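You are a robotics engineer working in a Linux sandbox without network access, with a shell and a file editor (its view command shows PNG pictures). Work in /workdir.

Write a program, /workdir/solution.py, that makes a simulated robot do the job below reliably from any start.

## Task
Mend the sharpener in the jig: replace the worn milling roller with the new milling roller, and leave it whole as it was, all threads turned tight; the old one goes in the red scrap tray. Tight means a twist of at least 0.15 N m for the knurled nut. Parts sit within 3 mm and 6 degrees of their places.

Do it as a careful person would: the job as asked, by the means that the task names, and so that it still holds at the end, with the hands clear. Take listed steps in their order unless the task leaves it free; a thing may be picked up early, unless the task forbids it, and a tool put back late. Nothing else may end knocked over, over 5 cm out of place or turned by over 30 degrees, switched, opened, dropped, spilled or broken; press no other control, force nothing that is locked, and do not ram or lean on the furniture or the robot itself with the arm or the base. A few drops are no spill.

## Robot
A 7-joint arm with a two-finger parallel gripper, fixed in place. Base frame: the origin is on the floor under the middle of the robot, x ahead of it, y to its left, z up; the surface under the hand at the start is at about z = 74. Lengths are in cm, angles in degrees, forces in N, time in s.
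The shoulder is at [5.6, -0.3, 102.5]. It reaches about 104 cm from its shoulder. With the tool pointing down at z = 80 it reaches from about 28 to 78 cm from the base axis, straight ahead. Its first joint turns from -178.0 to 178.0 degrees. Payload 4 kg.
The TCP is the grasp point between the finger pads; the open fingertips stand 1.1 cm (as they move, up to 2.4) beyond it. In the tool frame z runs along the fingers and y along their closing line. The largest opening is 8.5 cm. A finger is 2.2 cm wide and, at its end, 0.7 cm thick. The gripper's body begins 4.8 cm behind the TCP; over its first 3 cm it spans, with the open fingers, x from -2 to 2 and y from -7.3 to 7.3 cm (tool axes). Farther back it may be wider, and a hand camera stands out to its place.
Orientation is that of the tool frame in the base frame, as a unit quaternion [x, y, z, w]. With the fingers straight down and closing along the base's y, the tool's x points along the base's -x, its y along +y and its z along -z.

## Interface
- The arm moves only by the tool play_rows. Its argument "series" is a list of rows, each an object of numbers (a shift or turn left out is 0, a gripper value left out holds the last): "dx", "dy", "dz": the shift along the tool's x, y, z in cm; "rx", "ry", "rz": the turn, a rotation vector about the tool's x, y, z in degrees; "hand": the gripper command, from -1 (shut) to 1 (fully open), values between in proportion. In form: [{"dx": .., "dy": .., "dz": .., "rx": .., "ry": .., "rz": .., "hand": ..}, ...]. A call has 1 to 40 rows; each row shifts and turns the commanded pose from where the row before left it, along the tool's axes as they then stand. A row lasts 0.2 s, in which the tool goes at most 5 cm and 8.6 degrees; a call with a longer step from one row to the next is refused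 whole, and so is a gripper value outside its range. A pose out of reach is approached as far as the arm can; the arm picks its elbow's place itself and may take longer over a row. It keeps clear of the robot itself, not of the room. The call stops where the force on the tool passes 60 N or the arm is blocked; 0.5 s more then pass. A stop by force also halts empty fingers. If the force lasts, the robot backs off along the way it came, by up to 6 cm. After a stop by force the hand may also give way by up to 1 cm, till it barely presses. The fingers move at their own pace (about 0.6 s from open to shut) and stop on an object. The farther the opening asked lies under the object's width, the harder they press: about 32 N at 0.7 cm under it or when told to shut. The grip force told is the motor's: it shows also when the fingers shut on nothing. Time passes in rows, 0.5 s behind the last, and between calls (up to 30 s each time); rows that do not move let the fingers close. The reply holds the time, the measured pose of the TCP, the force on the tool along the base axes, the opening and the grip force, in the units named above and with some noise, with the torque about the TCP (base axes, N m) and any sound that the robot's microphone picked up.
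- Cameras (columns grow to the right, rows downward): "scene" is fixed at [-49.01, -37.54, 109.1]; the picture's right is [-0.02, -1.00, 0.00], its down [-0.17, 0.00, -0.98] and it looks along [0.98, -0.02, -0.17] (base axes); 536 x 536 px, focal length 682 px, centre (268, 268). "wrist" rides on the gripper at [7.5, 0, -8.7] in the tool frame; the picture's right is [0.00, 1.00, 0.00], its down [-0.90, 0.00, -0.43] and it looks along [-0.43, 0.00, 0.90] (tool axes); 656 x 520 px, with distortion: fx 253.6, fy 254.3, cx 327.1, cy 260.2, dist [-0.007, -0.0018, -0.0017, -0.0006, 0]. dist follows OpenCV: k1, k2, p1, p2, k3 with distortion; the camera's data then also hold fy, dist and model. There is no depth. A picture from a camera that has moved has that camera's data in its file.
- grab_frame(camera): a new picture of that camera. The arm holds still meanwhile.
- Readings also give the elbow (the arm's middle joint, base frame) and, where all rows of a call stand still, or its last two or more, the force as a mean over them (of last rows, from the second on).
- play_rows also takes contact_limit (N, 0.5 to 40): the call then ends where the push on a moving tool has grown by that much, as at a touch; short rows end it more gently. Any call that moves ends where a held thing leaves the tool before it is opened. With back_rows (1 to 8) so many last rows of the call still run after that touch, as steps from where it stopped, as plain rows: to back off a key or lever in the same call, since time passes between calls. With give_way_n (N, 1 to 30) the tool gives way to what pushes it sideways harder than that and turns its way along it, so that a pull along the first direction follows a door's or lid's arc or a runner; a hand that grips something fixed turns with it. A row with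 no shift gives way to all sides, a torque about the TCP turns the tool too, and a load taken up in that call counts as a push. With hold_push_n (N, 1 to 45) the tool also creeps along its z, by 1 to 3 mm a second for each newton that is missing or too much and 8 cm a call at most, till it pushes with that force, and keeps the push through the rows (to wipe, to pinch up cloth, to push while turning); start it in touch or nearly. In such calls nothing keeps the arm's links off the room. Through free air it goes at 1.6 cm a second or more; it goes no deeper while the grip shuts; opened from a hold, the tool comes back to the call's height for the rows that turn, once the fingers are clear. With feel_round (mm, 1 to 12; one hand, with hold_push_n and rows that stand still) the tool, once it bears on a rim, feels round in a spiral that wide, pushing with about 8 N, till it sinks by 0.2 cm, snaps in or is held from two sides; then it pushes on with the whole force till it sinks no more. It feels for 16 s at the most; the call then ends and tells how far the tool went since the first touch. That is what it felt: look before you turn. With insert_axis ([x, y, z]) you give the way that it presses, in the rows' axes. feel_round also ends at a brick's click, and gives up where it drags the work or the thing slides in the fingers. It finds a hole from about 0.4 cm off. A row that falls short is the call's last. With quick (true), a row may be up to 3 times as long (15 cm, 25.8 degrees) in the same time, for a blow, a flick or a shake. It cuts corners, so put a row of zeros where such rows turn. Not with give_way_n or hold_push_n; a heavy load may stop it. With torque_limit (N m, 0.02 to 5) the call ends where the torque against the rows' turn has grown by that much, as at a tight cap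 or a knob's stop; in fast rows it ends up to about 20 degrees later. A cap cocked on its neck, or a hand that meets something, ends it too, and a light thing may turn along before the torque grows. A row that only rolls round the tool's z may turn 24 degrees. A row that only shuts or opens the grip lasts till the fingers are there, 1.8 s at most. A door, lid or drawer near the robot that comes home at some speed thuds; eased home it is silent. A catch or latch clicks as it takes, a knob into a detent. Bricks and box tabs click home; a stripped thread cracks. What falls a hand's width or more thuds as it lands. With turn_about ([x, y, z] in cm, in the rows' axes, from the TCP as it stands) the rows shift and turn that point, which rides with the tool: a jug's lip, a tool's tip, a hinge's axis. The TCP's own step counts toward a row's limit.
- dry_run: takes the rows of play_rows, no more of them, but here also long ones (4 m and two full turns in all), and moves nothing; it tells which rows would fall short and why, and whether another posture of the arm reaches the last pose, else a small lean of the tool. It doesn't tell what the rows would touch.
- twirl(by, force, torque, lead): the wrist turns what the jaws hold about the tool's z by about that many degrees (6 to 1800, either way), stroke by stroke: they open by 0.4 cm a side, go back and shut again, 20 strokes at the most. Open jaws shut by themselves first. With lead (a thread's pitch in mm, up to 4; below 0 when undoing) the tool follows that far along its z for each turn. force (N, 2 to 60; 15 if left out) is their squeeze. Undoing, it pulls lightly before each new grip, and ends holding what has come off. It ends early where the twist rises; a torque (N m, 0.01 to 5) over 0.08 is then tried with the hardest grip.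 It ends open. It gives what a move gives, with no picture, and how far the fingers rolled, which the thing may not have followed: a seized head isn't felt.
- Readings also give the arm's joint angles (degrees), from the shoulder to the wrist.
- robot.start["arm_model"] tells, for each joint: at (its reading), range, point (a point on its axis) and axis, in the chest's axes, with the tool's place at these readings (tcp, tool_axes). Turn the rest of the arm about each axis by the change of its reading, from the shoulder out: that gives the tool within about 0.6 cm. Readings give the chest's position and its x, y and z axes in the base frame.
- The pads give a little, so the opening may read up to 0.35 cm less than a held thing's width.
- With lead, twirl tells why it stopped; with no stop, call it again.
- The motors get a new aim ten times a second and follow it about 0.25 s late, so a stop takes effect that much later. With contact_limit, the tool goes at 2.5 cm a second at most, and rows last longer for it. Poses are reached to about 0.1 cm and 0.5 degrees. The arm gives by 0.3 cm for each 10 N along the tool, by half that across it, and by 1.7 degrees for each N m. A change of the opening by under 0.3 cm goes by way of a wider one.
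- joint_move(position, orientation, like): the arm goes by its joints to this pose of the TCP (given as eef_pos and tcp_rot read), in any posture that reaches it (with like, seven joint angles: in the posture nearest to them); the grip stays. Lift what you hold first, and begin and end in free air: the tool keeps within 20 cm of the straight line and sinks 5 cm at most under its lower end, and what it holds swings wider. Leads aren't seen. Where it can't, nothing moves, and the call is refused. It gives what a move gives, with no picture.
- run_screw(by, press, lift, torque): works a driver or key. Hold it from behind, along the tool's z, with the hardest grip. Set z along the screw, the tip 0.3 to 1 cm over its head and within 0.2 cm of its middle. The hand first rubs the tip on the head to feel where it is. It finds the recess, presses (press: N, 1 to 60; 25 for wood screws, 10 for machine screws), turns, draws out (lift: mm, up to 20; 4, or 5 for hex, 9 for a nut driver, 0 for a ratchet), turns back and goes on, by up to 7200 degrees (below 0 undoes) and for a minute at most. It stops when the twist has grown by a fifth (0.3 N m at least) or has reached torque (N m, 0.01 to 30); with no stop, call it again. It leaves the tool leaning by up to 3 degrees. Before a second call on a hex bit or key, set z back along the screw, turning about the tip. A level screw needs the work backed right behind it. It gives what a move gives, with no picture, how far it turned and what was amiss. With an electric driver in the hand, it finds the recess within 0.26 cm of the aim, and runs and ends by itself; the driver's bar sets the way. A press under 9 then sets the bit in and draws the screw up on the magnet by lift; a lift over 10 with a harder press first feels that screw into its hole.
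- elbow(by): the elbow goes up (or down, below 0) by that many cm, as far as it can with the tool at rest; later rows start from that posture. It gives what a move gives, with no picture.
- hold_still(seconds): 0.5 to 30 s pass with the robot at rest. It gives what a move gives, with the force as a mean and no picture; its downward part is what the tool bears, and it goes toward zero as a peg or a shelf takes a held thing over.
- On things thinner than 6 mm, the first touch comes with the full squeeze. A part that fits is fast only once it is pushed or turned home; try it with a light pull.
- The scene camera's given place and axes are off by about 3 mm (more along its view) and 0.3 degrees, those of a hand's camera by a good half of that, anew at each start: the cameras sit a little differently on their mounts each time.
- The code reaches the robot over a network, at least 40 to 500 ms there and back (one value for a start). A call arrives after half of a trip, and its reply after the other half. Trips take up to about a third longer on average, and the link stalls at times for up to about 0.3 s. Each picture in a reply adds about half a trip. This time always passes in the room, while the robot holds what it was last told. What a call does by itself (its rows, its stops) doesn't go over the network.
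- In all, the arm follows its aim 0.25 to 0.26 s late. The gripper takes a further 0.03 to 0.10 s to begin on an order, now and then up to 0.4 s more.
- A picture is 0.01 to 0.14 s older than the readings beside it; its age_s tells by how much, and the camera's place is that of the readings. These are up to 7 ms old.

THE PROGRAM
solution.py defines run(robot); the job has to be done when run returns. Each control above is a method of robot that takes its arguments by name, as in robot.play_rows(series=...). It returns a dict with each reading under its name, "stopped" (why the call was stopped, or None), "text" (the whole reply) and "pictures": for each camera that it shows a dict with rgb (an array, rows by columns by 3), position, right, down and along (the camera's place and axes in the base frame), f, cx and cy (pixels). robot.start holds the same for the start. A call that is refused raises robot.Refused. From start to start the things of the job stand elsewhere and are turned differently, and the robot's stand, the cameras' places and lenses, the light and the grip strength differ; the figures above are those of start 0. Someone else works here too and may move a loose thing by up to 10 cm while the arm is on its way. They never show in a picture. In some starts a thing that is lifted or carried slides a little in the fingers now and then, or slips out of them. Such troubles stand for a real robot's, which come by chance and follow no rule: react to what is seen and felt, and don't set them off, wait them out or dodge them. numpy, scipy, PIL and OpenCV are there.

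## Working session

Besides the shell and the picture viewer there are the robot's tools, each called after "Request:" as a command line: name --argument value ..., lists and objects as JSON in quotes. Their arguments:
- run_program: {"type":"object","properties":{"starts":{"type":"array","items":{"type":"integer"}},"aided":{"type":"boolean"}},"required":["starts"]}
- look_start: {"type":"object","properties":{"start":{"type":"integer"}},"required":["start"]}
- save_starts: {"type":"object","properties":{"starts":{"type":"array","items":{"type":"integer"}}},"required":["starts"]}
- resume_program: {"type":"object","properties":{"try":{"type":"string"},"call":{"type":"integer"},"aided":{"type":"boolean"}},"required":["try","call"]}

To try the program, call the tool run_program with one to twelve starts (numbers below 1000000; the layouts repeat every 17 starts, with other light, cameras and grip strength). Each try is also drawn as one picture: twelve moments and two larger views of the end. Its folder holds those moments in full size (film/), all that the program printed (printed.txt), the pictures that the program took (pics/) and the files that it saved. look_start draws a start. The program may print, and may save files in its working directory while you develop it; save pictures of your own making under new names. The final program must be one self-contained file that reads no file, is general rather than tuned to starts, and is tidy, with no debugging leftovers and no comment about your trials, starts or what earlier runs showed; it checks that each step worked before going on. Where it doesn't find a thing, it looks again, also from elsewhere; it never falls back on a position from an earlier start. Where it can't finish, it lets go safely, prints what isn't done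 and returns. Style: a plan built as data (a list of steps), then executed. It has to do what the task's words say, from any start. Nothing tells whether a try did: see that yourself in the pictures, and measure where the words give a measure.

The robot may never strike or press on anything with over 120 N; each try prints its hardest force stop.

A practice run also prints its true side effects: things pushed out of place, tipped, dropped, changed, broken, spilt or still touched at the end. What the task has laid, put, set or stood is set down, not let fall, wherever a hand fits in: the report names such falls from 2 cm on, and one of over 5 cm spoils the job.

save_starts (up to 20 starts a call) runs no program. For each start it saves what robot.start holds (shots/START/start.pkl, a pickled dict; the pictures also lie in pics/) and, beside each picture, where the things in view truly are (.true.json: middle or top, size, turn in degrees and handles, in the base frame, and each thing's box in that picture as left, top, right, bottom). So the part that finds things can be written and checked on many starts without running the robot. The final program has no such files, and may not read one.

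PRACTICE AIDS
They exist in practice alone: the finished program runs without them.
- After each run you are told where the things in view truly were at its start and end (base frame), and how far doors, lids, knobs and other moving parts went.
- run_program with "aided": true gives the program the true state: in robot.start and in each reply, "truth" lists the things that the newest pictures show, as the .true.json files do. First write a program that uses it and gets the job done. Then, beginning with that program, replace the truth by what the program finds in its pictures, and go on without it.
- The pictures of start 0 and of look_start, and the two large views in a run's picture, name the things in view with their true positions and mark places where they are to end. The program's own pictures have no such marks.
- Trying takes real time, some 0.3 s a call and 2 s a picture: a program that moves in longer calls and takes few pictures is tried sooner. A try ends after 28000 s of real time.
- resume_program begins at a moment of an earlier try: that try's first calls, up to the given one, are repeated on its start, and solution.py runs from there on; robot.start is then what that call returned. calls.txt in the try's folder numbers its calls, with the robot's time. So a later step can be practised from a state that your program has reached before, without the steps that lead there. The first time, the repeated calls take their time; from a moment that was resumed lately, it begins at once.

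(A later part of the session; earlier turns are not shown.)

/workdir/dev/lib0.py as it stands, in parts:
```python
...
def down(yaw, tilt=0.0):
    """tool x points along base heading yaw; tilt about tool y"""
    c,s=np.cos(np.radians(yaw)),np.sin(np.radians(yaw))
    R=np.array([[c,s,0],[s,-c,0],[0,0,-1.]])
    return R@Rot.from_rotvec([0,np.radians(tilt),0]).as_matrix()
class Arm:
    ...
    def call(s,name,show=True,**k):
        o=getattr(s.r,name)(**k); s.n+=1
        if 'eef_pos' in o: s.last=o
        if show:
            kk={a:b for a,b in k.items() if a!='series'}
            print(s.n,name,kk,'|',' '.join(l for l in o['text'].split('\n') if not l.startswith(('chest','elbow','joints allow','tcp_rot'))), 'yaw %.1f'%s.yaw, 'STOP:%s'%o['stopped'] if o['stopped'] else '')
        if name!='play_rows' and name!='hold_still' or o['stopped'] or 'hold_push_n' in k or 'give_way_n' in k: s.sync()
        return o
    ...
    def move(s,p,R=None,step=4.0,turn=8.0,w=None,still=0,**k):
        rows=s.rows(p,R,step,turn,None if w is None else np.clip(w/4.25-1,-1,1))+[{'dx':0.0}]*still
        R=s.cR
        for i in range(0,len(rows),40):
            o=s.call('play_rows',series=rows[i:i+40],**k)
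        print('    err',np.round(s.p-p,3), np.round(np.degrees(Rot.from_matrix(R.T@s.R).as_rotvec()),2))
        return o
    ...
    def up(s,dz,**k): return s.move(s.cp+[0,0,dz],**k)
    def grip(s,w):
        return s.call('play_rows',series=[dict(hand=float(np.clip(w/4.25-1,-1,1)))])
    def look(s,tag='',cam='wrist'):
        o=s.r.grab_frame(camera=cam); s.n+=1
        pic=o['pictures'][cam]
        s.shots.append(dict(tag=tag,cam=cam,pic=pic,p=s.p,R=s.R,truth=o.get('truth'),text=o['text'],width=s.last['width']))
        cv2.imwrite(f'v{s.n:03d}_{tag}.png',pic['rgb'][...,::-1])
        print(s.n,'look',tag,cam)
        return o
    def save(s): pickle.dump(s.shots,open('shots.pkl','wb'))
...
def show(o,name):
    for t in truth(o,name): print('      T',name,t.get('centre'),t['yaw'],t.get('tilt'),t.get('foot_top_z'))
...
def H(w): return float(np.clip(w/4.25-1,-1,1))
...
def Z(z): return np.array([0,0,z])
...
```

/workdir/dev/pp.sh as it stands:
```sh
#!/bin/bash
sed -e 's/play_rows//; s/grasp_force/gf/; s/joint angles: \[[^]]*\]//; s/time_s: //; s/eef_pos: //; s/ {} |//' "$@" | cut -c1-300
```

```bash
cd /workdir; dev/pp.sh runs/007_start0/log.txt
```

```text
1 look x wrist
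      T knurled nut [42.4, -35.3, 88.3] -135.0 0 [87.1, 89.5]
      T knurled nut [36.8, -41.1, 92.2] 154.0 0 [91.0, 93.5]
      T sharpener body [39.6, -38.1, 81.5] -135.0 0 [74.9, 88.2]
OFF 0.35
2  134.4 [36.49, -40.68, 92.55] force: [0.1, 0.0, 0.3] torque: [0.01, 0.04, 0.0] width: 2.46 gf: 28.6  yaw 224.6 
    err [-0.02   0.071 -0.05 ] [0.   0.   0.44]
3  135.4 [36.42, -40.71, 92.53] force: [0.4, -0.2, 0.8] torque: [0.02, 0.02, 0.01] width: 2.46 gf: 28.5  yaw 225.0 
    err [-0.09   0.041 -0.07 ] [-0.11 -0.04 -0.03]
4  136.4 [36.49, -40.76, 92.68] force: [1.0, -0.2, -0.1] torque: [0.0, -0.01, -0.02] width: 2.46 gf: 28.6  yaw 225.0 
    err [-0.02  -0.009  0.08 ] [-0.11 -0.04 -0.03]
5  137.3 [36.6, -40.77, 92.7] force: [-0.1, -0.6, 0.4] torque: [0.01, 0.02, 0.02] width: 2.46 gf: 28.6  yaw 225.0 
    err [ 0.09  -0.019  0.1  ] [-0.11 -0.04 -0.03]
6  {'contact_limit': 5} | 140.7 [36.71, -40.85, 91.63] force: [-0.8, -0.3, 1.3] torque: [0.02, -0.02, 0.0] width: 2.46 gf: 28.3  stopped in row 14: the force on the tool changed by as much as was asked; the commanded pose now lies on the row's line, as far along as the tool got yaw 225.0 STOP:stoppe
    err [ 0.2   -0.099  1.13 ] [ 0.15 -0.06 -0.03]
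7 hold_still {'seconds': 0.5} | 141.8 [36.66, -40.84, 91.65] force: [2.1, 1.2, 0.0] mean force: [1.65, -0.11, 0.31] torque: [-0.01, -0.05, 0.0] width: 2.46 gf: 28.6  yaw 225.0 
      T knurled nut [42.4, -35.3, 88.3] -135.0 0 [87.1, 89.5]
      T knurled nut [36.6, -40.9, 89.3] 153.0 1 [88.1, 90.5]
      T sharpener body [39.6, -38.1, 81.6] -135.0 0 [74.9, 88.2]
8 look down wrist
9  142.9 [36.3, -40.68, 92.56] force: [0.1, -0.7, -0.5] torque: [0.0, 0.03, 0.0] width: 2.46 gf: 28.7  yaw 225.0 
    err [-0.21   0.071 -0.04 ] [0. 0. 0.]
OFF 0.25
10  143.6 [36.45, -40.81, 92.62] force: [0.8, 0.3, -1.1] torque: [0.0, -0.03, 0.03] width: 2.46 gf: 28.9  yaw 225.0 
    err [-0.131  0.012  0.02 ] [-0.28  0.38 -0.03]
11  144.6 [36.54, -40.81, 92.61] force: [0.5, 0.6, 0.2] torque: [-0.04, 0.01, -0.01] width: 2.46 gf: 28.3  yaw 225.0 
    err [-0.041  0.012  0.01 ] [ 0.04 -0.11 -0.03]
12  145.5 [36.65, -40.8, 92.51] force: [0.1, 0.6, 0.0] torque: [-0.02, -0.02, 0.01] width: 2.46 gf: 28.5  yaw 225.0 
    err [ 0.069  0.022 -0.09 ] [ 0.04 -0.11 -0.03]
13  146.5 [36.51, -40.81, 92.6] force: [-0.1, 0.0, 0.8] torque: [0.01, -0.03, -0.01] width: 2.46 gf: 29.1  yaw 225.0 
    err [-0.071  0.012  0.   ] [ 0.04 -0.11 -0.03]
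14  {'contact_limit': 5} | 150.0 [36.67, -40.84, 91.64] force: [2.6, -0.1, 1.2] torque: [-0.02, -0.06, 0.01] width: 2.46 gf: 29.1  stopped in row 15: the force on the tool changed by as much as was asked; the commanded pose now lies on the row's line, as far along as the tool got yaw 225.0 STOP:stop
    err [ 0.089 -0.018  1.14 ] [ 0.19 -0.17 -0.03]
15 hold_still {'seconds': 0.5} | 151.1 [36.64, -40.84, 91.67] force: [2.0, 0.1, -0.1] mean force: [2.25, -0.62, 0.7] torque: [-0.01, -0.1, -0.02] width: 2.46 gf: 28.8  yaw 225.0 
      T knurled nut [42.4, -35.3, 88.3] -135.0 0 [87.1, 89.5]
      T knurled nut [36.6, -40.9, 89.3] 153.0 1 [88.1, 90.5]
      T sharpener body [39.6, -38.1, 81.6] -135.0 0 [74.9, 88.2]
16 look down wrist
17  152.2 [36.4, -40.76, 92.51] force: [0.1, 0.3, -0.4] torque: [-0.03, 0.03, 0.0] width: 2.46 gf: 28.8  yaw 225.0 
    err [-0.181  0.062 -0.09 ] [-0.09  0.21 -0.  ]
OFF 0.15
18  152.9 [36.52, -40.87, 92.53] force: [0.2, -0.3, 0.0] torque: [0.01, -0.04, -0.01] width: 2.46 gf: 28.6  yaw 225.0 
    err [-0.132  0.022 -0.07 ] [ 0.04 -0.11 -0.03]
19  153.9 [36.63, -40.89, 92.61] force: [0.3, 0.2, 0.2] torque: [-0.03, -0.01, 0.04] width: 2.46 gf: 28.6  yaw 225.0 
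    err [-0.022  0.002  0.01 ] [-0.24  0.27 -0.03]
20  154.8 [36.7, -40.86, 92.62] force: [0.6, -0.4, 0.1] torque: [0.0, 0.03, 0.0] width: 2.46 gf: 28.3  yaw 225.0 
    err [0.048 0.032 0.02 ] [ 0.04 -0.11 -0.03]
21  155.8 [36.7, -40.98, 92.51] force: [-0.2, -0.2, 0.0] torque: [-0.02, 0.02, -0.01] width: 2.46 gf: 28.6  yaw 225.0 
    err [ 0.048 -0.088 -0.09 ] [ 0.04 -0.11 -0.03]
22  {'contact_limit': 5} | 159.2 [36.71, -40.98, 91.57] force: [-0.1, 0.7, -0.6] torque: [0.0, -0.02, -0.01] width: 2.46 gf: 28.5  stopped in row 14: the force on the tool changed by as much as was asked; the commanded pose now lies on the row's line, as far along as the tool got yaw 225.0 STOP:stop
    err [ 0.058 -0.088  1.07 ] [ 0.04 -0.11 -0.03]
23 hold_still {'seconds': 0.5} | 160.2 [36.73, -40.98, 91.59] force: [-1.1, 0.4, 0.2] mean force: [0.03, 0.13, -0.34] torque: [-0.01, -0.01, 0.02] width: 2.46 gf: 28.5  yaw 225.0 
      T knurled nut [42.4, -35.4, 88.3] -136.0 0 [87.1, 89.5]
      T knurled nut [36.7, -41.0, 89.2] 153.0 1 [88.0, 90.5]
      T sharpener body [39.6, -38.2, 81.5] -136.0 0 [74.9, 88.2]
24 look down wrist
25  161.5 [36.65, -40.77, 92.61] force: [-0.9, 0.3, -1.3] torque: [0.04, -0.01, 0.0] width: 2.46 gf: 29.0  yaw 225.0 
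    err [-0.002  0.122  0.01 ] [0. 0. 0.]
OFF 0.0
26  162.2 [36.71, -40.91, 92.64] force: [-0.7, 0.1, -0.3] torque: [-0.01, -0.02, 0.0] width: 2.46 gf: 28.6  yaw 225.0 
    err [-0.048  0.088  0.04 ] [ 0.04 -0.11 -0.03]
27  163.2 [36.82, -41.06, 92.62] force: [0.1, -0.5, 0.9] torque: [0.03, 0.01, -0.04] width: 2.46 gf: 28.7  yaw 224.7 
    err [ 0.062 -0.062  0.02 ] [-0.03  0.36  0.33]
28  164.1 [36.72, -41.02, 92.57] force: [-0.9, 0.6, 0.3] torque: [-0.01, 0.03, 0.05] width: 2.46 gf: 28.3  yaw 225.2 
    err [-0.038 -0.022 -0.03 ] [ 0.12  0.3  -0.18]
29  165.1 [36.72, -40.98, 92.55] force: [-0.4, 0.7, 0.1] torque: [0.03, 0.01, -0.02] width: 2.46 gf: 28.9  yaw 225.2 
    err [-0.038  0.018 -0.05 ] [ 0.18 -0.42 -0.18]
30  {'contact_limit': 5} | 169.1 [36.78, -40.93, 91.25] force: [0.3, 0.1, 1.2] torque: [0.0, 0.08, 0.02] width: 2.46 gf: 28.4  stopped in row 17: the force on the tool changed by as much as was asked; the commanded pose now lies on the row's line, as far along as the tool got yaw 225.2 STOP:stopped 
    err [0.022 0.068 0.75 ] [-0.02 -0.26 -0.18]
31 hold_still {'seconds': 0.5} | 170.2 [36.77, -40.93, 91.25] force: [-0.3, 0.2, -0.2] mean force: [0.72, 0.17, 0.23] torque: [0.03, 0.13, -0.02] width: 2.46 gf: 28.4  yaw 225.2 
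      T knurled nut [42.5, -35.4, 88.3] -136.0 0 [87.1, 89.5]
      T knurled nut [36.7, -41.0, 88.9] 153.0 0 [87.7, 90.1]
      T sharpener body [39.6, -38.2, 81.6] -136.0 0 [74.9, 88.2]
32 look down wrist
THREAD
33  {'hold_push_n': 3} | 176.0 [36.78, -40.94, 90.67] force: [2.2, -1.3, 1.8] torque: [-0.02, 0.0, -0.33] width: 2.58 gf: 30.5  yaw 64.6 
      T knurled nut [42.4, -35.3, 88.3] -134.0 0 [87.1, 89.5]
      T knurled nut [36.8, -41.0, 88.9] 157.0 0 [87.7, 90.1]
34  {'hold_push_n': 3, 'torque_limit': 0.1} | 183.9 [36.69, -40.96, 90.55] force: [-0.4, -0.7, 0.8] torque: [0.0, -0.02, 0.05] width: 2.58 gf: 30.4  yaw 145.0 
      T knurled nut [42.4, -35.4, 88.3] -135.0 0 [87.1, 89.5]
      T knurled nut [36.7, -41.0, 88.8] -122.0 0 [87.6, 90.0]
35  184.9 [36.68, -40.92, 90.51] force: [-1.2, -0.2, 0.1] mean force: [0.37, -0.18, 0.75] torque: [0.0, -0.03, 0.01] width: 3.56 gf: 0.1  yaw 145.0 
36  189.4 [36.72, -40.96, 90.57] force: [-0.4, -0.3, 0.5] torque: [0.01, -0.03, 0.01] width: 3.56 gf: 0.1  yaw 65.1 
37  190.4 [36.72, -40.97, 90.57] force: [1.5, -0.4, 0.5] mean force: [0.29, -0.07, -0.19] torque: [0.01, 0.01, 0.01] width: 2.53 gf: 30.9  yaw 65.0 
38  {'hold_push_n': 3, 'torque_limit': 0.1} | 198.2 [36.72, -40.98, 90.48] force: [0.8, -2.4, 2.2] torque: [0.03, -0.03, 0.02] width: 2.48 gf: 29.2  yaw 144.8 
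      T knurled nut [42.4, -35.4, 88.3] -135.0 0 [87.1, 89.5]
      T knurled nut [36.7, -41.0, 88.7] -39.0 0 [87.5, 89.9]
39  199.2 [36.73, -40.93, 90.32] force: [-0.6, 0.1, -0.7] mean force: [0.06, -0.36, 0.18] torque: [-0.02, 0.01, 0.0] width: 3.49 gf: 0.0  yaw 144.8 
40  204.1 [36.76, -40.97, 90.35] force: [1.1, -0.9, -0.3] torque: [-0.03, 0.04, 0.0] width: 3.49 gf: 0.0  yaw 65.4 
41  205.1 [36.72, -40.97, 90.35] force: [-1.0, -1.5, 0.2] mean force: [0.15, -0.74, -0.08] torque: [0.0, 0.01, -0.04] width: 2.5 gf: 28.7  yaw 64.7 
42  {'hold_push_n': 3, 'torque_limit': 0.1} | 212.9 [36.75, -40.98, 90.24] force: [0.6, 0.4, 3.1] torque: [-0.14, 0.1, 0.0] width: 2.53 gf: 28.2  yaw 144.8 
      T knurled nut [42.5, -35.4, 88.3] -136.0 0 [87.1, 89.5]
      T knurled nut [36.7, -41.0, 88.7] 40.0 0 [87.5, 89.9]
43  213.9 [36.75, -40.97, 90.11] force: [-0.3, 0.6, 0.3] mean force: [-0.26, -0.07, 0.59] torque: [-0.01, 0.0, 0.0] width: 3.49 gf: 0.1  yaw 144.8 
44  218.8 [36.78, -40.95, 90.07] force: [0.2, 0.1, -0.1] torque: [0.04, -0.02, 0.01] width: 3.49 gf: 0.0  yaw 65.0 
45  219.8 [36.78, -40.95, 90.1] force: [-0.1, 0.7, 0.7] mean force: [-0.1, -0.06, 0.38] torque: [-0.01, 0.0, 0.03] width: 2.56 gf: 30.3  yaw 65.1 
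46  {'hold_push_n': 3, 'torque_limit': 0.1} | 227.7 [36.78, -40.96, 90.01] force: [-0.3, 0.3, 3.3] torque: [-0.05, -0.02, -0.01] width: 2.56 gf: 30.6  yaw 145.0 
      T knurled nut [42.5, -35.4, 88.3] -136.0 0 [87.1, 89.5]
      T knurled nut [36.8, -41.0, 88.6] 119.0 0 [87.4, 89.8]
47  228.6 [36.66, -41.06, 89.93] force: [-1.9, -2.4, 1.0] mean force: [-0.98, -1.5, 1.32] torque: [-0.03, 0.05, 0.02] width: 3.5 gf: 0.0  yaw 144.7 
48  233.7 [36.73, -41.0, 89.95] force: [-0.4, -0.3, 0.1] torque: [-0.01, -0.02, 0.05] width: 3.5 gf: 0.0  yaw 65.1 
49  234.7 [36.76, -40.93, 89.93] force: [2.0, 0.0, -0.8] mean force: [0.11, -0.04, 0.25] torque: [0.05, 0.03, -0.01] width: 2.57 gf: 29.7  yaw 65.3 
50  {'hold_push_n': 3, 'torque_limit': 0.1} | 242.5 [36.73, -40.95, 89.83] force: [-1.1, 1.5, 2.5] torque: [-0.01, -0.02, -0.03] width: 2.57 gf: 29.7  yaw 144.8 
      T knurled nut [42.5, -35.4, 88.3] -136.0 0 [87.1, 89.5]
      T knurled nut [36.8, -41.0, 88.5] -162.0 0 [87.3, 89.7]
51  243.5 [36.63, -41.09, 89.75] force: [-2.6, -2.1, 0.5] mean force: [-1.63, -1.88, 1.61] torque: [-0.04, -0.01, 0.01] width: 3.57 gf: 0.1  yaw 144.7 
52  248.4 [37.72, -40.14, 90.0] force: [11.5, 12.5, 3.4] torque: [0.02, -0.04, -0.14] width: 3.74 gf: 0.1  yaw 65.6 
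53  254.0 [37.64, -40.49, 90.11] force: [10.6, 6.5, 6.1] mean force: [11.76, 7.45, 5.35] torque: [0.06, -0.06, -0.09] width: 2.19 gf: 12.9  yaw 65.8 
54  {'hold_push_n': 3, 'torque_limit': 0.1} | 256.8 [37.61, -41.15, 90.36] force: [-0.6, -0.5, 0.7] torque: [0.13, 0.01, 0.02] width: 0.56 gf: 12.6  stopped in row 4: the torque grew by the amount asked; the commanded pose is now the measured one yaw 351.0 STOP:stopped in row 4: the torque grew by t
      T knurled nut [40.9, -35.5, 89.2] -133.0 7 [87.8, 90.6]
      T knurled nut [35.3, -41.2, 88.6] 155.0 7 [87.2, 90.0]
55 hold_still {'seconds': 0.5} | 257.8 [37.57, -41.31, 90.38] force: [-0.8, -3.1, -0.5] mean force: [-0.2, -3.15, 0.34] torque: [-0.05, -0.06, 0.0] width: 1.56 gf: 0.1  yaw 350.5 
56  {'torque_limit': 0.1} | 259.3 [37.6, -41.41, 90.43] force: [0.0, -2.5, 0.7] torque: [-0.07, -0.02, -0.05] width: 1.5 gf: 0.0  stopped in row 3: the torque grew by the amount asked; the commanded pose is now the measured one yaw 346.0 STOP:stopped in row 3: the torque grew by the amount asked; th
      T knurled nut [41.0, -35.5, 89.1] -133.0 6 [87.7, 90.5]
      T knurled nut [35.4, -41.1, 88.6] 149.0 6 [87.3, 90.0]
      T sharpener body [39.0, -38.2, 82.1] -135.0 6 [74.9, 89.3]
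57 hold_still {'seconds': 1} | 260.8 [37.64, -41.41, 90.43] force: [0.8, -2.6, 0.5] mean force: [0.78, -2.43, 0.25] torque: [-0.01, -0.05, -0.03] width: 1.5 gf: 0.1  yaw 346.0 
58  {'torque_limit': 0.1} | 267.2 [37.96, -41.67, 90.44] force: [1.8, -2.1, -0.8] torque: [-0.07, -0.01, 0.01] width: 1.5 gf: 0.1  stopped in row 17: the torque grew by the amount asked; the commanded pose is now the measured one yaw 313.2 STOP:stopped in row 17: the torque grew by the amount asked;
      T knurled nut [41.4, -35.0, 88.8] -133.0 5 [87.4, 90.1]
      T knurled nut [35.7, -40.6, 88.7] 149.0 5 [87.3, 90.0]
      T sharpener body [39.1, -38.0, 81.9] -135.0 5 [74.9, 88.9]
59 hold_still {'seconds': 1} | 268.7 [38.06, -41.67, 90.45] force: [3.0, -1.9, -0.8] mean force: [2.63, -1.97, -0.63] torque: [-0.04, -0.06, 0.03] width: 1.5 gf: 0.0  yaw 313.2 
60  {'torque_limit': 0.1} | 271.5 [38.05, -42.02, 90.46] force: [1.4, -2.2, -0.9] torque: [-0.03, -0.05, 0.04] width: 1.5 gf: 0.0  stopped in row 9: the torque grew by the amount asked; the commanded pose is now the measured one yaw 297.5 STOP:stopped in row 9: the torque grew by the amount asked; t
      T knurled nut [41.6, -34.9, 88.6] -133.0 4 [87.3, 90.0]
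      T knurled nut [35.9, -40.5, 88.7] 149.0 4 [87.4, 90.0]
      T sharpener body [39.2, -38.0, 81.8] -135.0 4 [74.9, 88.8]
61 hold_still {'seconds': 1} | 273.0 [38.1, -42.04, 90.46] force: [2.1, -2.8, 0.1] mean force: [1.73, -2.28, -0.31] torque: [-0.05, -0.06, 0.04] width: 1.5 gf: 0.1  yaw 297.5 
62  274.2 [38.03, -41.95, 90.45] force: [1.7, -0.8, -0.3] mean force: [2.03, -2.16, -0.26] torque: [-0.02, -0.03, 0.03] width: 3.5 gf: 0.0  yaw 297.5 
63  274.9 [37.94, -41.86, 93.46] force: [-0.5, -0.4, 0.7] torque: [0.03, 0.01, -0.01] width: 3.5 gf: 0.2  yaw 297.5 
    err [-0.11  0.16  0.  ] [0.16 0.04 0.  ]
64 look end wrist
```

View /workdir/runs/007_start0/film.png

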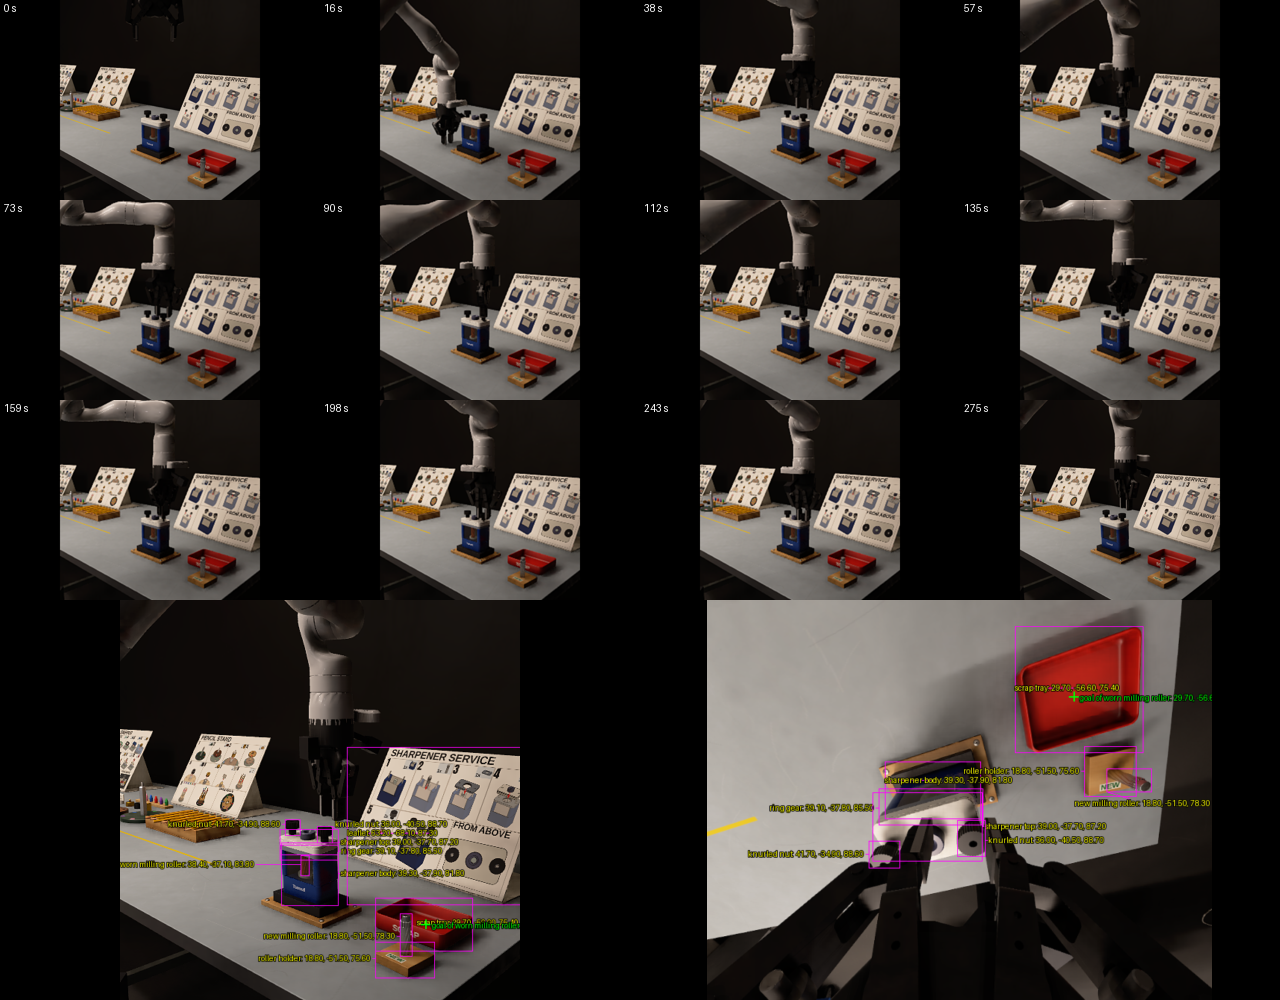

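```bash
cd /workdir; cat dev/lib0.py > solution.py; cat >> solution.py <<'E'
import sys
def run(robot):
    sys.stdout=open('log.txt','w',buffering=1)
    robot.start.update(robot.hold_still(seconds=0.5))
    a=Arm(robot)
    c=np.array([39.586,-38.17,0]); n=c+4*U
    for off in (0.4*F,-0.3*U):
        print('OFF',off)
        a.move(n+off+Z(93.6),down(225))
        o=a.move(n+off+Z(90.5),step=0.1,contact_limit=3)
        o=a.call('play_rows',series=[{'dx':0}]*10,hold_push_n=5,feel_round=5); show(o,'knurled nut'); show(o,'sharpener body')
        a.look('down')
        a.move(a.p+Z(2),step=0.5,contact_limit=8)
    a.move(n+Z(93.6),down(300))
    a.move(n+Z(93.6),down(390))
    a.move(n+Z(93.6),down(430))
    o=a.move(n+Z(90.5),step=0.1,contact_limit=3)
    o=a.call('play_rows',series=[{'dx':0}]*3,hold_push_n=4,give_way_n=1); show(o,'knurled nut'); show(o,'sharpener body')
    print('THREAD')
    for i in range(11):
        o=a.call('play_rows',series=[dict(rz=24,dz=0.1*24/360)]*12,torque_limit=0.1); show(o,'knurled nut')
        if o['stopped']: break
        a.call('play_rows',series=[dict(hand=H(3.5))])
        a.call('play_rows',series=[dict(rz=-24)]*12)
        a.grip(1.5)
    o=a.call('hold_still',seconds=0.5)
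    for tq in range(8):
        o=a.call('play_rows',series=[dict(rz=1)]*3+[{'dx':0}]*4); show(o,'knurled nut')
    a.grip(3.5); a.up(3); a.look('end')
    a.save()
E
```

```text
(no output)
```

Request:
resume_program --try "005_start0" --call 59 --aided true

```text
start 0: the program ran to its end; ended at 335 s after 72 calls; force stops 0; side effects: none; picture: runs/008_start0/film.png
truly, at the start (base frame, cm): new milling roller middle [18.8, -51.5, 78.3], turned -140.0 degrees; ring gear middle [39.6, -38.2, 85.3], turned -135.0 degrees; sharpener top middle [39.6, -38.2, 87.0], turned -135.0 degrees; knurled nut middle [42.4, -35.3, 88.3], turned -135.0 degrees; knurled nut middle [36.8, -41.0, 88.3], turned -135.0 degrees; worn milling roller middle [38.8, -37.4, 83.6], turned -135.0 degrees; red scrap tray top [29.7, -56.6, 74.4], turned -135.0 degrees; sharpener body middle [39.6, -38.2, 81.5], turned -135.0 degrees; roller holder middle [18.8, -51.5, 75.6], turned -140.0 degrees
truly, at the end (base frame, cm): new milling roller middle [18.8, -51.5, 78.3], turned -140.0 degrees; ring gear middle [39.6, -38.2, 85.3], turned -135.0 degrees; sharpener top middle [39.6, -38.2, 87.0], turned -135.0 degrees; knurled nut middle [42.5, -35.4, 88.3], turned -135.0 degrees; knurled nut middle [58.4, -55.3, 75.1], turned -34.0 degrees; worn milling roller middle [38.9, -37.4, 83.6], turned -136.0 degrees; red scrap tray top [29.7, -56.6, 74.4], turned -135.0 degrees; sharpener body middle [39.7, -38.2, 81.5], turned -135.0 degrees; scrap tray middle [29.7, -56.6, 75.4], turned -135.0 degrees; roller holder middle [18.8, -51.5, 75.6], turned -140.0 degrees; leaflet middle [63.2, -68.1, 87.3], turned -141.0 degrees
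```

```bash
cd /workdir; sed -e 's/play_rows//; s/grasp_force/gf/; s/joint angles: \[[^]]*\]//; s/time_s: //; s/eef_pos: //; s/ {} |//; s/STOP:.*//' runs/008_start0/log.txt | grep -v 'knurled nut .42' | cut -c1-420
```

```text
OFF [-0.283  0.283  0.   ]
1  134.3 [36.37, -40.62, 93.5] force: [0.5, 0.2, -0.5] torque: [0.02, 0.0, -0.02] width: 2.51 gf: 28.7  yaw 225.0 
    err [-0.105  0.096 -0.1  ] [ 0.11  0.04 -0.03]
2  {'contact_limit': 3} | 138.9 [36.44, -40.67, 91.89] force: [0.0, 0.0, 0.3] torque: [-0.01, 0.01, 0.0] width: 2.51 gf: 28.7  stopped in row 20: the force on the tool changed by as much as was asked; the commanded pose now lies on the row's line, as far along as the tool got yaw 224.9 
    err [-0.035  0.046  1.39 ] [0.11 0.04 0.08]
3  {'hold_push_n': 5, 'feel_round': 5} | 156.1 [36.86, -40.8, 91.39] force: [-3.0, -4.9, 6.1] mean force: [0.46, -0.69, 4.78] torque: [-0.01, 0.14, -0.02] width: 2.51 gf: 29.4  the tool went since the first touch: [0.44, -0.22, -0.5] yaw 224.4 
      T knurled nut [36.8, -40.9, 88.9] 152.0 0 [87.7, 90.1]
      T sharpener body [39.6, -38.1, 81.6] -135.0 0 [74.9, 88.3]
4 look down wrist
5  {'contact_limit': 8} | 157.5 [37.18, -40.43, 91.85] force: [0.1, 0.6, 0.2] torque: [0.0, 0.0, -0.01] width: 2.51 gf: 28.9  stopped in row 4: the force on the tool changed by as much as was asked; the commanded pose now lies on the row's line, as far along as the tool got yaw 224.7 
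    err [ 0.32  0.37 -1.54] [-0.04 -0.51 -0.26]
OFF [ 0.212  0.212 -0.   ]
6  158.3 [37.07, -40.66, 93.61] force: [0.4, -0.3, 0.0] torque: [-0.02, 0.02, 0.03] width: 2.51 gf: 28.2  yaw 224.7 
    err [0.1   0.126 0.01 ] [0.02 0.26 0.33]
7  {'contact_limit': 3} | 163.3 [36.94, -40.85, 91.61] force: [-0.4, 0.9, -0.1] torque: [0.01, -0.01, -0.03] width: 2.51 gf: 28.9  stopped in row 23: the force on the tool changed by as much as was asked; the commanded pose now lies on the row's line, as far along as the tool got yaw 224.7 
    err [-0.03  -0.064  1.11 ] [-0.13  0.32  0.33]
8  {'hold_push_n': 5, 'feel_round': 5} | 180.7 [36.97, -40.9, 91.34] force: [-5.8, -2.7, 5.9] mean force: [-0.53, -0.71, 4.66] torque: [0.1, 0.18, -0.02] width: 2.51 gf: 28.6  the tool went since the first touch: [0.11, 0.02, -0.01] yaw 224.5 
      T knurled nut [36.9, -41.0, 89.0] 153.0 0 [87.7, 90.2]
      T sharpener body [39.7, -38.1, 81.6] -135.0 0 [74.9, 88.3]
9 look down wrist
10  {'contact_limit': 8} | 182.2 [37.3, -40.7, 93.07] force: [-0.1, 0.5, -0.1] torque: [0.01, 0.01, -0.04] width: 2.51 gf: 28.0  yaw 225.0 
    err [ 0.33  0.2  -0.27] [ 0.24 -0.27 -0.51]
11  184.7 [37.09, -40.75, 93.35] force: [-0.1, 0.4, 0.3] torque: [0.0, 0.0, 0.03] width: 2.51 gf: 28.1  yaw 300.3 
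    err [ 0.332  0.248 -0.25 ] [ 0.31  0.08 -0.25]
12  187.8 [37.16, -40.72, 93.32] force: [-0.4, -0.8, -0.2] torque: [-0.02, -0.01, 0.0] width: 2.51 gf: 29.2  yaw 30.2 
    err [ 0.402  0.278 -0.28 ] [ 0.07  0.61 -0.16]
13  189.6 [37.26, -40.73, 93.32] force: [0.3, 0.6, 0.2] torque: [0.02, 0.0, 0.01] width: 2.51 gf: 28.8  yaw 70.5 
    err [ 0.502  0.268 -0.28 ] [-0.13  0.19 -0.46]
14  {'contact_limit': 3} | 193.5 [37.24, -40.76, 91.8] force: [-0.8, -0.1, -0.8] torque: [0.01, -0.02, -0.02] width: 2.51 gf: 28.5  stopped in row 17: the force on the tool changed by as much as was asked; the commanded pose now lies on the row's line, as far along as the tool got yaw 70.4 
    err [0.482 0.238 1.3  ] [-0.2   0.28 -0.37]
15  {'hold_push_n': 4, 'give_way_n': 1} | 194.7 [37.25, -40.77, 91.79] force: [-0.9, 0.6, 3.6] mean force: [-0.47, 0.3, 3.34] torque: [0.01, 0.04, -0.02] width: 2.51 gf: 28.7  yaw 70.4 
      T knurled nut [37.3, -40.7, 89.4] -1.0 3 [88.1, 90.7]
      T sharpener body [39.6, -38.2, 81.5] -135.0 0 [74.9, 88.2]
THREAD
16  {'torque_limit': 0.1} | 199.9 [37.3, -40.8, 91.76] force: [0.9, -0.3, 4.5] torque: [-0.09, -0.04, 0.0] width: 2.51 gf: 28.8  yaw 142.4 
      T knurled nut [37.2, -40.8, 89.4] 71.0 2 [88.1, 90.7]
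17  201.3 [37.26, -40.82, 91.78] force: [0.0, 0.3, 0.2] mean force: [0.11, -0.26, 0.03] torque: [0.04, 0.0, 0.01] width: 3.47 gf: 0.0  yaw 142.3 
18  205.8 [37.22, -40.73, 91.43] force: [0.1, 0.7, 0.1] torque: [0.0, -0.02, -0.01] width: 3.47 gf: 0.1  heard: thud yaw 70.6 
19  206.7 [37.25, -40.69, 91.43] force: [-0.2, -0.2, 0.1] mean force: [-0.13, 0.14, -0.11] torque: [0.0, 0.0, -0.01] width: 1.47 gf: 0.1  yaw 70.6 
20  {'torque_limit': 0.1} | 211.1 [37.33, -40.68, 91.26] force: [1.4, 0.6, -0.7] torque: [-0.06, 0.04, 0.01] width: 1.47 gf: 0.0  yaw 142.3 
      T knurled nut [58.4, -55.3, 75.1] -34.0 65 [73.1, 77.1]
21  212.1 [37.22, -40.7, 91.29] force: [0.2, 0.2, 0.1] mean force: [-0.05, 0.06, -0.11] torque: [-0.03, 0.01, -0.05] width: 3.51 gf: 0.0  yaw 142.4 
22  216.6 [37.24, -40.75, 91.3] force: [-0.4, 0.1, -0.6] torque: [-0.01, -0.01, -0.01] width: 3.51 gf: 0.1  yaw 70.5 
23  217.6 [37.25, -40.74, 91.31] force: [0.2, -0.9, 1.0] mean force: [0.11, -0.06, 0.25] torque: [0.03, 0.03, 0.0] width: 1.47 gf: 0.2  yaw 70.5 
24  {'torque_limit': 0.1} | 222.0 [37.3, -40.69, 91.21] force: [-0.3, -0.5, -0.3] torque: [-0.03, 0.03, 0.02] width: 1.47 gf: 0.1  yaw 142.6 
      T knurled nut [58.4, -55.3, 75.1] -34.0 65 [73.1, 77.1]
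25  222.9 [37.26, -40.7, 91.18] force: [-0.5, 0.6, 0.7] mean force: [-0.04, -0.41, -0.07] torque: [0.0, -0.02, 0.03] width: 3.49 gf: 0.1  yaw 142.7 
26  227.5 [37.26, -40.79, 91.12] force: [-0.8, 0.4, -0.1] torque: [-0.02, 0.0, 0.04] width: 3.49 gf: 0.0  yaw 70.5 
27  228.4 [37.31, -40.8, 91.16] force: [-0.8, 0.2, -0.6] mean force: [0.05, 0.12, -0.13] torque: [-0.04, 0.02, -0.01] width: 1.47 gf: 0.0  yaw 70.6 
28  {'torque_limit': 0.1} | 232.9 [37.24, -40.63, 91.17] force: [-0.4, -0.3, 0.3] torque: [0.02, 0.01, 0.02] width: 1.47 gf: 0.1  yaw 142.5 
      T knurled nut [58.4, -55.3, 75.1] -34.0 65 [73.1, 77.1]
29  233.9 [37.23, -40.74, 91.13] force: [1.3, -0.2, 0.1] mean force: [0.05, -0.06, -0.19] torque: [0.01, -0.01, 0.0] width: 3.47 gf: 0.1  yaw 142.5 
30  238.5 [37.3, -40.69, 91.05] force: [1.9, 0.6, -0.7] torque: [-0.01, 0.13, -0.05] width: 3.47 gf: 0.0  yaw 70.6 
31  239.4 [37.24, -40.69, 91.01] force: [0.3, 0.1, 0.2] mean force: [-0.02, 0.13, 0.15] torque: [0.01, -0.02, -0.02] width: 1.47 gf: 0.1  yaw 70.6 
32  {'torque_limit': 0.1} | 243.8 [37.27, -40.75, 90.98] force: [-0.3, 0.2, 0.1] torque: [0.02, -0.03, 0.0] width: 1.47 gf: 0.0  yaw 142.2 
      T knurled nut [58.4, -55.3, 75.1] -34.0 65 [73.1, 77.1]
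33  244.8 [37.24, -40.76, 90.93] force: [-0.5, 0.1, -0.5] mean force: [0.13, 0.0, -0.26] torque: [0.06, -0.01, 0.02] width: 3.48 gf: 0.0  yaw 142.5 
34  249.4 [37.2, -40.74, 90.93] force: [-1.0, 0.2, -1.0] torque: [0.0, -0.02, -0.03] width: 3.48 gf: 0.1  yaw 70.4 
35  250.3 [37.2, -40.69, 90.95] force: [1.4, -0.3, 1.0] mean force: [0.13, 0.39, -0.28] torque: [-0.01, -0.03, 0.04] width: 1.48 gf: 0.0  yaw 70.5 
36  {'torque_limit': 0.1} | 254.8 [37.33, -40.7, 90.86] force: [-0.1, 0.3, -0.7] torque: [0.02, 0.0, -0.02] width: 1.48 gf: 0.1  yaw 142.4 
      T knurled nut [58.4, -55.3, 75.1] -34.0 65 [73.1, 77.1]
37  255.8 [37.32, -40.69, 90.83] force: [-0.4, 0.1, 0.1] mean force: [0.2, -0.03, -0.06] torque: [-0.01, 0.03, 0.02] width: 3.5 gf: 0.1  yaw 142.4 
38  260.3 [37.31, -40.82, 90.85] force: [0.1, -1.0, 0.5] torque: [0.08, -0.03, -0.01] width: 3.5 gf: 0.0  yaw 70.6 
39  261.6 [37.3, -40.74, 90.84] force: [-0.4, -0.6, 0.6] mean force: [0.08, -0.02, 0.15] torque: [0.01, 0.0, 0.0] width: 1.46 gf: 0.0  yaw 70.4 
40  {'torque_limit': 0.1} | 266.1 [37.26, -40.79, 90.7] force: [0.2, -0.4, -0.2] torque: [0.04, -0.03, 0.0] width: 1.46 gf: 0.1  yaw 142.2 
      T knurled nut [58.4, -55.3, 75.1] -34.0 65 [73.1, 77.1]
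41  267.1 [37.27, -40.75, 90.65] force: [0.3, 0.3, -0.7] mean force: [-0.11, -0.08, 0.19] torque: [-0.02, 0.01, -0.01] width: 3.47 gf: 0.1  yaw 142.4 
42  271.7 [37.31, -40.77, 90.65] force: [-0.5, -0.4, 0.2] torque: [0.03, -0.01, 0.0] width: 3.47 gf: 0.0  yaw 70.5 
43  272.7 [37.33, -40.69, 90.65] force: [0.6, -1.2, -0.3] mean force: [-0.09, 0.09, -0.13] torque: [-0.01, 0.04, 0.0] width: 1.46 gf: 0.1  yaw 70.5 
44  {'torque_limit': 0.1} | 277.2 [37.38, -40.72, 90.62] force: [-0.9, -1.1, 0.3] torque: [0.02, 0.01, 0.01] width: 1.46 gf: 0.1  yaw 142.3 
      T knurled nut [58.4, -55.3, 75.1] -34.0 65 [73.1, 77.1]
45  278.1 [37.26, -40.74, 90.58] force: [0.2, -0.2, 0.5] mean force: [0.34, 0.0, 0.49] torque: [0.0, -0.05, 0.01] width: 3.47 gf: 0.3  yaw 142.3 
46  282.6 [37.27, -40.69, 90.63] force: [-0.6, -0.2, -0.4] torque: [0.02, -0.04, -0.01] width: 3.47 gf: 0.0  yaw 70.5 
47  283.6 [37.27, -40.69, 90.6] force: [0.5, 0.3, -0.9] mean force: [-0.32, -0.07, -0.15] torque: [0.02, -0.01, -0.01] width: 1.46 gf: 0.0  yaw 70.4 
48  {'torque_limit': 0.1} | 288.2 [37.3, -40.75, 90.49] force: [-0.8, -0.6, 1.5] torque: [0.06, 0.0, -0.02] width: 1.52 gf: 0.5  yaw 142.3 
      T knurled nut [58.4, -55.3, 75.1] -34.0 65 [73.1, 77.1]
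49  289.1 [37.29, -40.77, 90.6] force: [-0.7, -1.2, 2.9] mean force: [-0.26, -0.31, 1.73] torque: [0.03, -0.01, -0.04] width: 3.53 gf: 0.0  yaw 142.3 
50  293.6 [37.16, -40.83, 90.51] force: [-0.4, -0.3, 0.2] torque: [0.03, -0.02, 0.0] width: 3.53 gf: 0.0  yaw 70.9 
51  294.6 [37.14, -40.79, 90.47] force: [0.2, -0.1, 0.4] mean force: [0.04, 0.02, -0.12] torque: [0.0, 0.03, 0.02] width: 1.53 gf: 0.1  yaw 70.2 
52  {'torque_limit': 0.1} | 299.1 [37.34, -40.74, 90.49] force: [0.3, -0.1, -0.1] torque: [0.01, 0.01, 0.01] width: 1.53 gf: 0.1  yaw 142.3 
      T knurled nut [58.4, -55.3, 75.1] -34.0 65 [73.1, 77.1]
53  300.2 [37.22, -40.81, 90.57] force: [-0.4, -0.5, 2.0] mean force: [-0.54, -0.58, 1.77] torque: [-0.02, -0.02, -0.02] width: 3.51 gf: 0.1  yaw 142.4 
54  304.7 [37.25, -40.65, 90.43] force: [0.3, -0.1, -0.6] torque: [-0.01, 0.03, 0.0] width: 3.51 gf: 0.0  yaw 70.8 
55  305.6 [37.22, -40.66, 90.4] force: [0.2, -0.8, 0.2] mean force: [-0.08, -0.17, 0.06] torque: [-0.03, 0.01, 0.01] width: 1.52 gf: 0.0  yaw 70.6 
56  {'torque_limit': 0.1} | 310.1 [37.28, -40.71, 90.24] force: [-0.2, -0.3, 0.9] torque: [0.02, 0.01, 0.01] width: 1.52 gf: 0.4  yaw 142.2 
      T knurled nut [58.4, -55.3, 75.1] -34.0 65 [73.1, 77.1]
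57  311.3 [37.23, -40.76, 90.2] force: [-1.1, -1.8, -0.5] mean force: [-0.82, -1.5, -0.19] torque: [-0.05, 0.04, 0.01] width: 3.53 gf: 0.1  yaw 142.3 
58  315.8 [37.24, -40.76, 90.2] force: [-0.9, -1.5, -0.1] torque: [0.06, -0.07, 0.0] width: 3.53 gf: 0.1  yaw 70.5 
59  316.7 [37.24, -40.69, 90.15] force: [0.1, 0.5, 0.3] mean force: [-0.14, 0.09, 0.17] torque: [-0.03, -0.02, -0.02] width: 1.51 gf: 0.0  yaw 70.3 
60 hold_still {'seconds': 0.5} | 317.8 [37.24, -40.69, 90.15] force: [-0.3, 0.6, -0.3] mean force: [0.24, -0.13, -0.04] torque: [0.02, 0.0, -0.02] width: 1.51 gf: 0.1  yaw 70.3 
61  319.7 [37.23, -40.71, 90.24] force: [-0.1, 1.0, 0.0] mean force: [-0.09, -0.04, -0.27] torque: [0.01, 0.0, -0.01] width: 1.51 gf: 0.0  yaw 67.6 
      T knurled nut [58.4, -55.3, 75.1] -34.0 65 [73.1, 77.1]
62  321.7 [37.35, -40.69, 90.19] force: [-0.5, 0.1, -0.6] mean force: [-0.24, 0.01, 0.08] torque: [-0.02, 0.02, 0.01] width: 1.51 gf: 0.1  yaw 64.4 
      T knurled nut [58.4, -55.3, 75.1] -34.0 65 [73.1, 77.1]
63  323.6 [37.34, -40.67, 90.17] force: [0.2, -0.6, -0.3] mean force: [-0.28, 0.03, 0.19] torque: [0.02, 0.0, 0.02] width: 1.51 gf: 0.1  yaw 61.5 
      T knurled nut [58.4, -55.3, 75.1] -34.0 65 [73.1, 77.1]
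64  325.6 [37.29, -40.68, 90.26] force: [-0.1, -0.3, -0.4] mean force: [-0.2, -0.05, 0.05] torque: [0.01, -0.01, 0.01] width: 1.51 gf: 0.0  yaw 58.4 
      T knurled nut [58.4, -55.3, 75.1] -34.0 65 [73.1, 77.1]
65  327.6 [37.28, -40.7, 90.25] force: [-0.1, 0.6, 0.3] mean force: [0.19, -0.06, -0.09] torque: [0.01, 0.0, -0.01] width: 1.51 gf: 0.0  yaw 55.7 
      T knurled nut [58.4, -55.3, 75.1] -34.0 65 [73.1, 77.1]
66  329.5 [37.26, -40.68, 90.24] force: [-0.8, 0.3, -0.3] mean force: [0.1, -0.1, -0.07] torque: [-0.01, -0.01, -0.02] width: 1.51 gf: 0.1  yaw 52.3 
      T knurled nut [58.4, -55.3, 75.1] -34.0 65 [73.1, 77.1]
67  331.5 [37.26, -40.67, 90.23] force: [-0.2, 0.9, -0.2] mean force: [0.21, 0.01, 0.03] torque: [-0.01, 0.01, -0.02] width: 1.51 gf: 0.2  yaw 49.6 
      T knurled nut [58.4, -55.3, 75.1] -34.0 65 [73.1, 77.1]
68  333.4 [37.25, -40.68, 90.2] force: [0.2, 0.2, -0.9] mean force: [0.01, -0.16, 0.01] torque: [-0.01, 0.0, -0.01] width: 1.51 gf: 0.0  yaw 46.5 
      T knurled nut [58.4, -55.3, 75.1] -34.0 65 [73.1, 77.1]
69  334.4 [37.25, -40.68, 90.2] force: [0.7, 0.3, -0.1] mean force: [0.09, -0.09, 0.22] torque: [-0.04, 0.0, 0.01] width: 3.52 gf: 0.0  yaw 46.5 
70  335.1 [37.2, -40.66, 93.22] force: [-0.7, -0.3, -0.3] torque: [0.01, -0.03, 0.04] width: 3.52 gf: 0.0  yaw 46.5 
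    err [-0.05  0.11 -1.57] [-0.24  0.26 23.85]
71 look end wrist
```

```bash
cd /workdir; cat > dev/pp.sh <<'E'
#!/bin/bash
sed -e 's/play_rows//; s/grasp_force/gf/; s/joint angles: \[[^]]*\]//; s/time_s: //; s/eef_pos: //; s/ {} |//; s/STOP:.*//; s/the force on the tool changed.*got/contact/; s/the torque grew.*one/torque/; s/force: \[[^]]*\] mean //; s/, /,/g; s/torque: /T/; s/force: /F/; s/width: /w/' "$@" | grep -v 'knurled nut .42' | cut -c1-200
E
cat dev/lib0.py > solution.py; cat >> solution.py <<'E'
import sys
def run(robot):
    sys.stdout=open('log.txt','w',buffering=1)
    robot.start.update(robot.hold_still(seconds=0.5))
    a=Arm(robot)
    c=np.array([39.586,-38.17,0]); n=c+4*U
    a.move(n+Z(93.6),down(300))
    a.move(n+Z(93.6),down(390))
    a.move(n+Z(93.6),down(430))
    for off in (0.4*F,-0.3*U,0.2*F):
        print('OFF',off)
        a.move(n+off+Z(92.6))
        o=a.move(n+off+Z(90.5),step=0.1,contact_limit=3); a.cp[:2]=(n+off)[:2]
        o=a.move(a.cp-Z(0.2),still=3); show(o,'knurled nut'); show(o,'sharpener body')
        if off[0]!=0.2*F[0]: a.move(a.cp+Z(1))
    a.move(n+Z(a.cp[2]+0.1))
    o=a.move(n+Z(90.5),step=0.1,contact_limit=3); a.cp[:2]=n[:2]
    o=a.move(a.cp-Z(0.1),still=3); show(o,'knurled nut')
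    print('THREAD')
    for i in range(9):
        o=a.call('play_rows',series=[dict(rz=24,dz=0.1*24/360)]*12,torque_limit=0.1); show(o,'knurled nut')
        if o['stopped']: break
        a.call('play_rows',series=[dict(hand=H(3.5))],show=False)
        a.call('play_rows',series=[dict(rz=-24)]*12,show=False)
        a.call('play_rows',series=[dict(hand=H(1.5))],show=False)
    o=a.call('hold_still',seconds=0.5)
    for tq in range(8):
        o=a.call('play_rows',series=[dict(rz=1)]*3+[{'dx':0}]*4); show(o,'knurled nut')
    a.grip(3.5); a.up(3); a.look('end')
    a.save()
E
```

```text
(no output)
```

Request:
resume_program --try "005_start0" --call 59 --aided true

```text
start 0: the program ran to its end; ended at 260 s after 59 calls; force stops 0; side effects: none; picture: runs/009_start0/film.png
truly, at the start (base frame, cm): new milling roller middle [18.8, -51.5, 78.3], turned -140.0 degrees; ring gear middle [39.6, -38.2, 85.3], turned -135.0 degrees; sharpener top middle [39.6, -38.2, 87.0], turned -135.0 degrees; knurled nut middle [42.4, -35.3, 88.3], turned -135.0 degrees; knurled nut middle [36.8, -41.0, 88.3], turned -135.0 degrees; worn milling roller middle [38.8, -37.4, 83.6], turned -135.0 degrees; red scrap tray top [29.7, -56.6, 74.4], turned -135.0 degrees; sharpener body middle [39.6, -38.2, 81.5], turned -135.0 degrees; roller holder middle [18.8, -51.5, 75.6], turned -140.0 degrees
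truly, at the end (base frame, cm): new milling roller middle [18.8, -51.5, 78.3], turned -140.0 degrees; ring gear middle [39.6, -38.2, 85.3], turned -136.0 degrees; sharpener top middle [39.6, -38.2, 87.0], turned -136.0 degrees; knurled nut middle [42.5, -35.4, 88.3], turned -136.0 degrees; knurled nut middle [36.7, -41.0, 88.3], turned -34.0 degrees; worn milling roller middle [38.8, -37.4, 83.6], turned -136.0 degrees; red scrap tray top [29.7, -56.6, 74.4], turned -135.0 degrees; sharpener body middle [39.6, -38.2, 81.5], turned -136.0 degrees; scrap tray middle [29.7, -56.6, 75.4], turned -135.0 degrees; roller holder middle [18.8, -51.5, 75.6], turned -140.0 degrees; leaflet middle [63.2, -68.1, 87.3], turned -141.0 degrees
```

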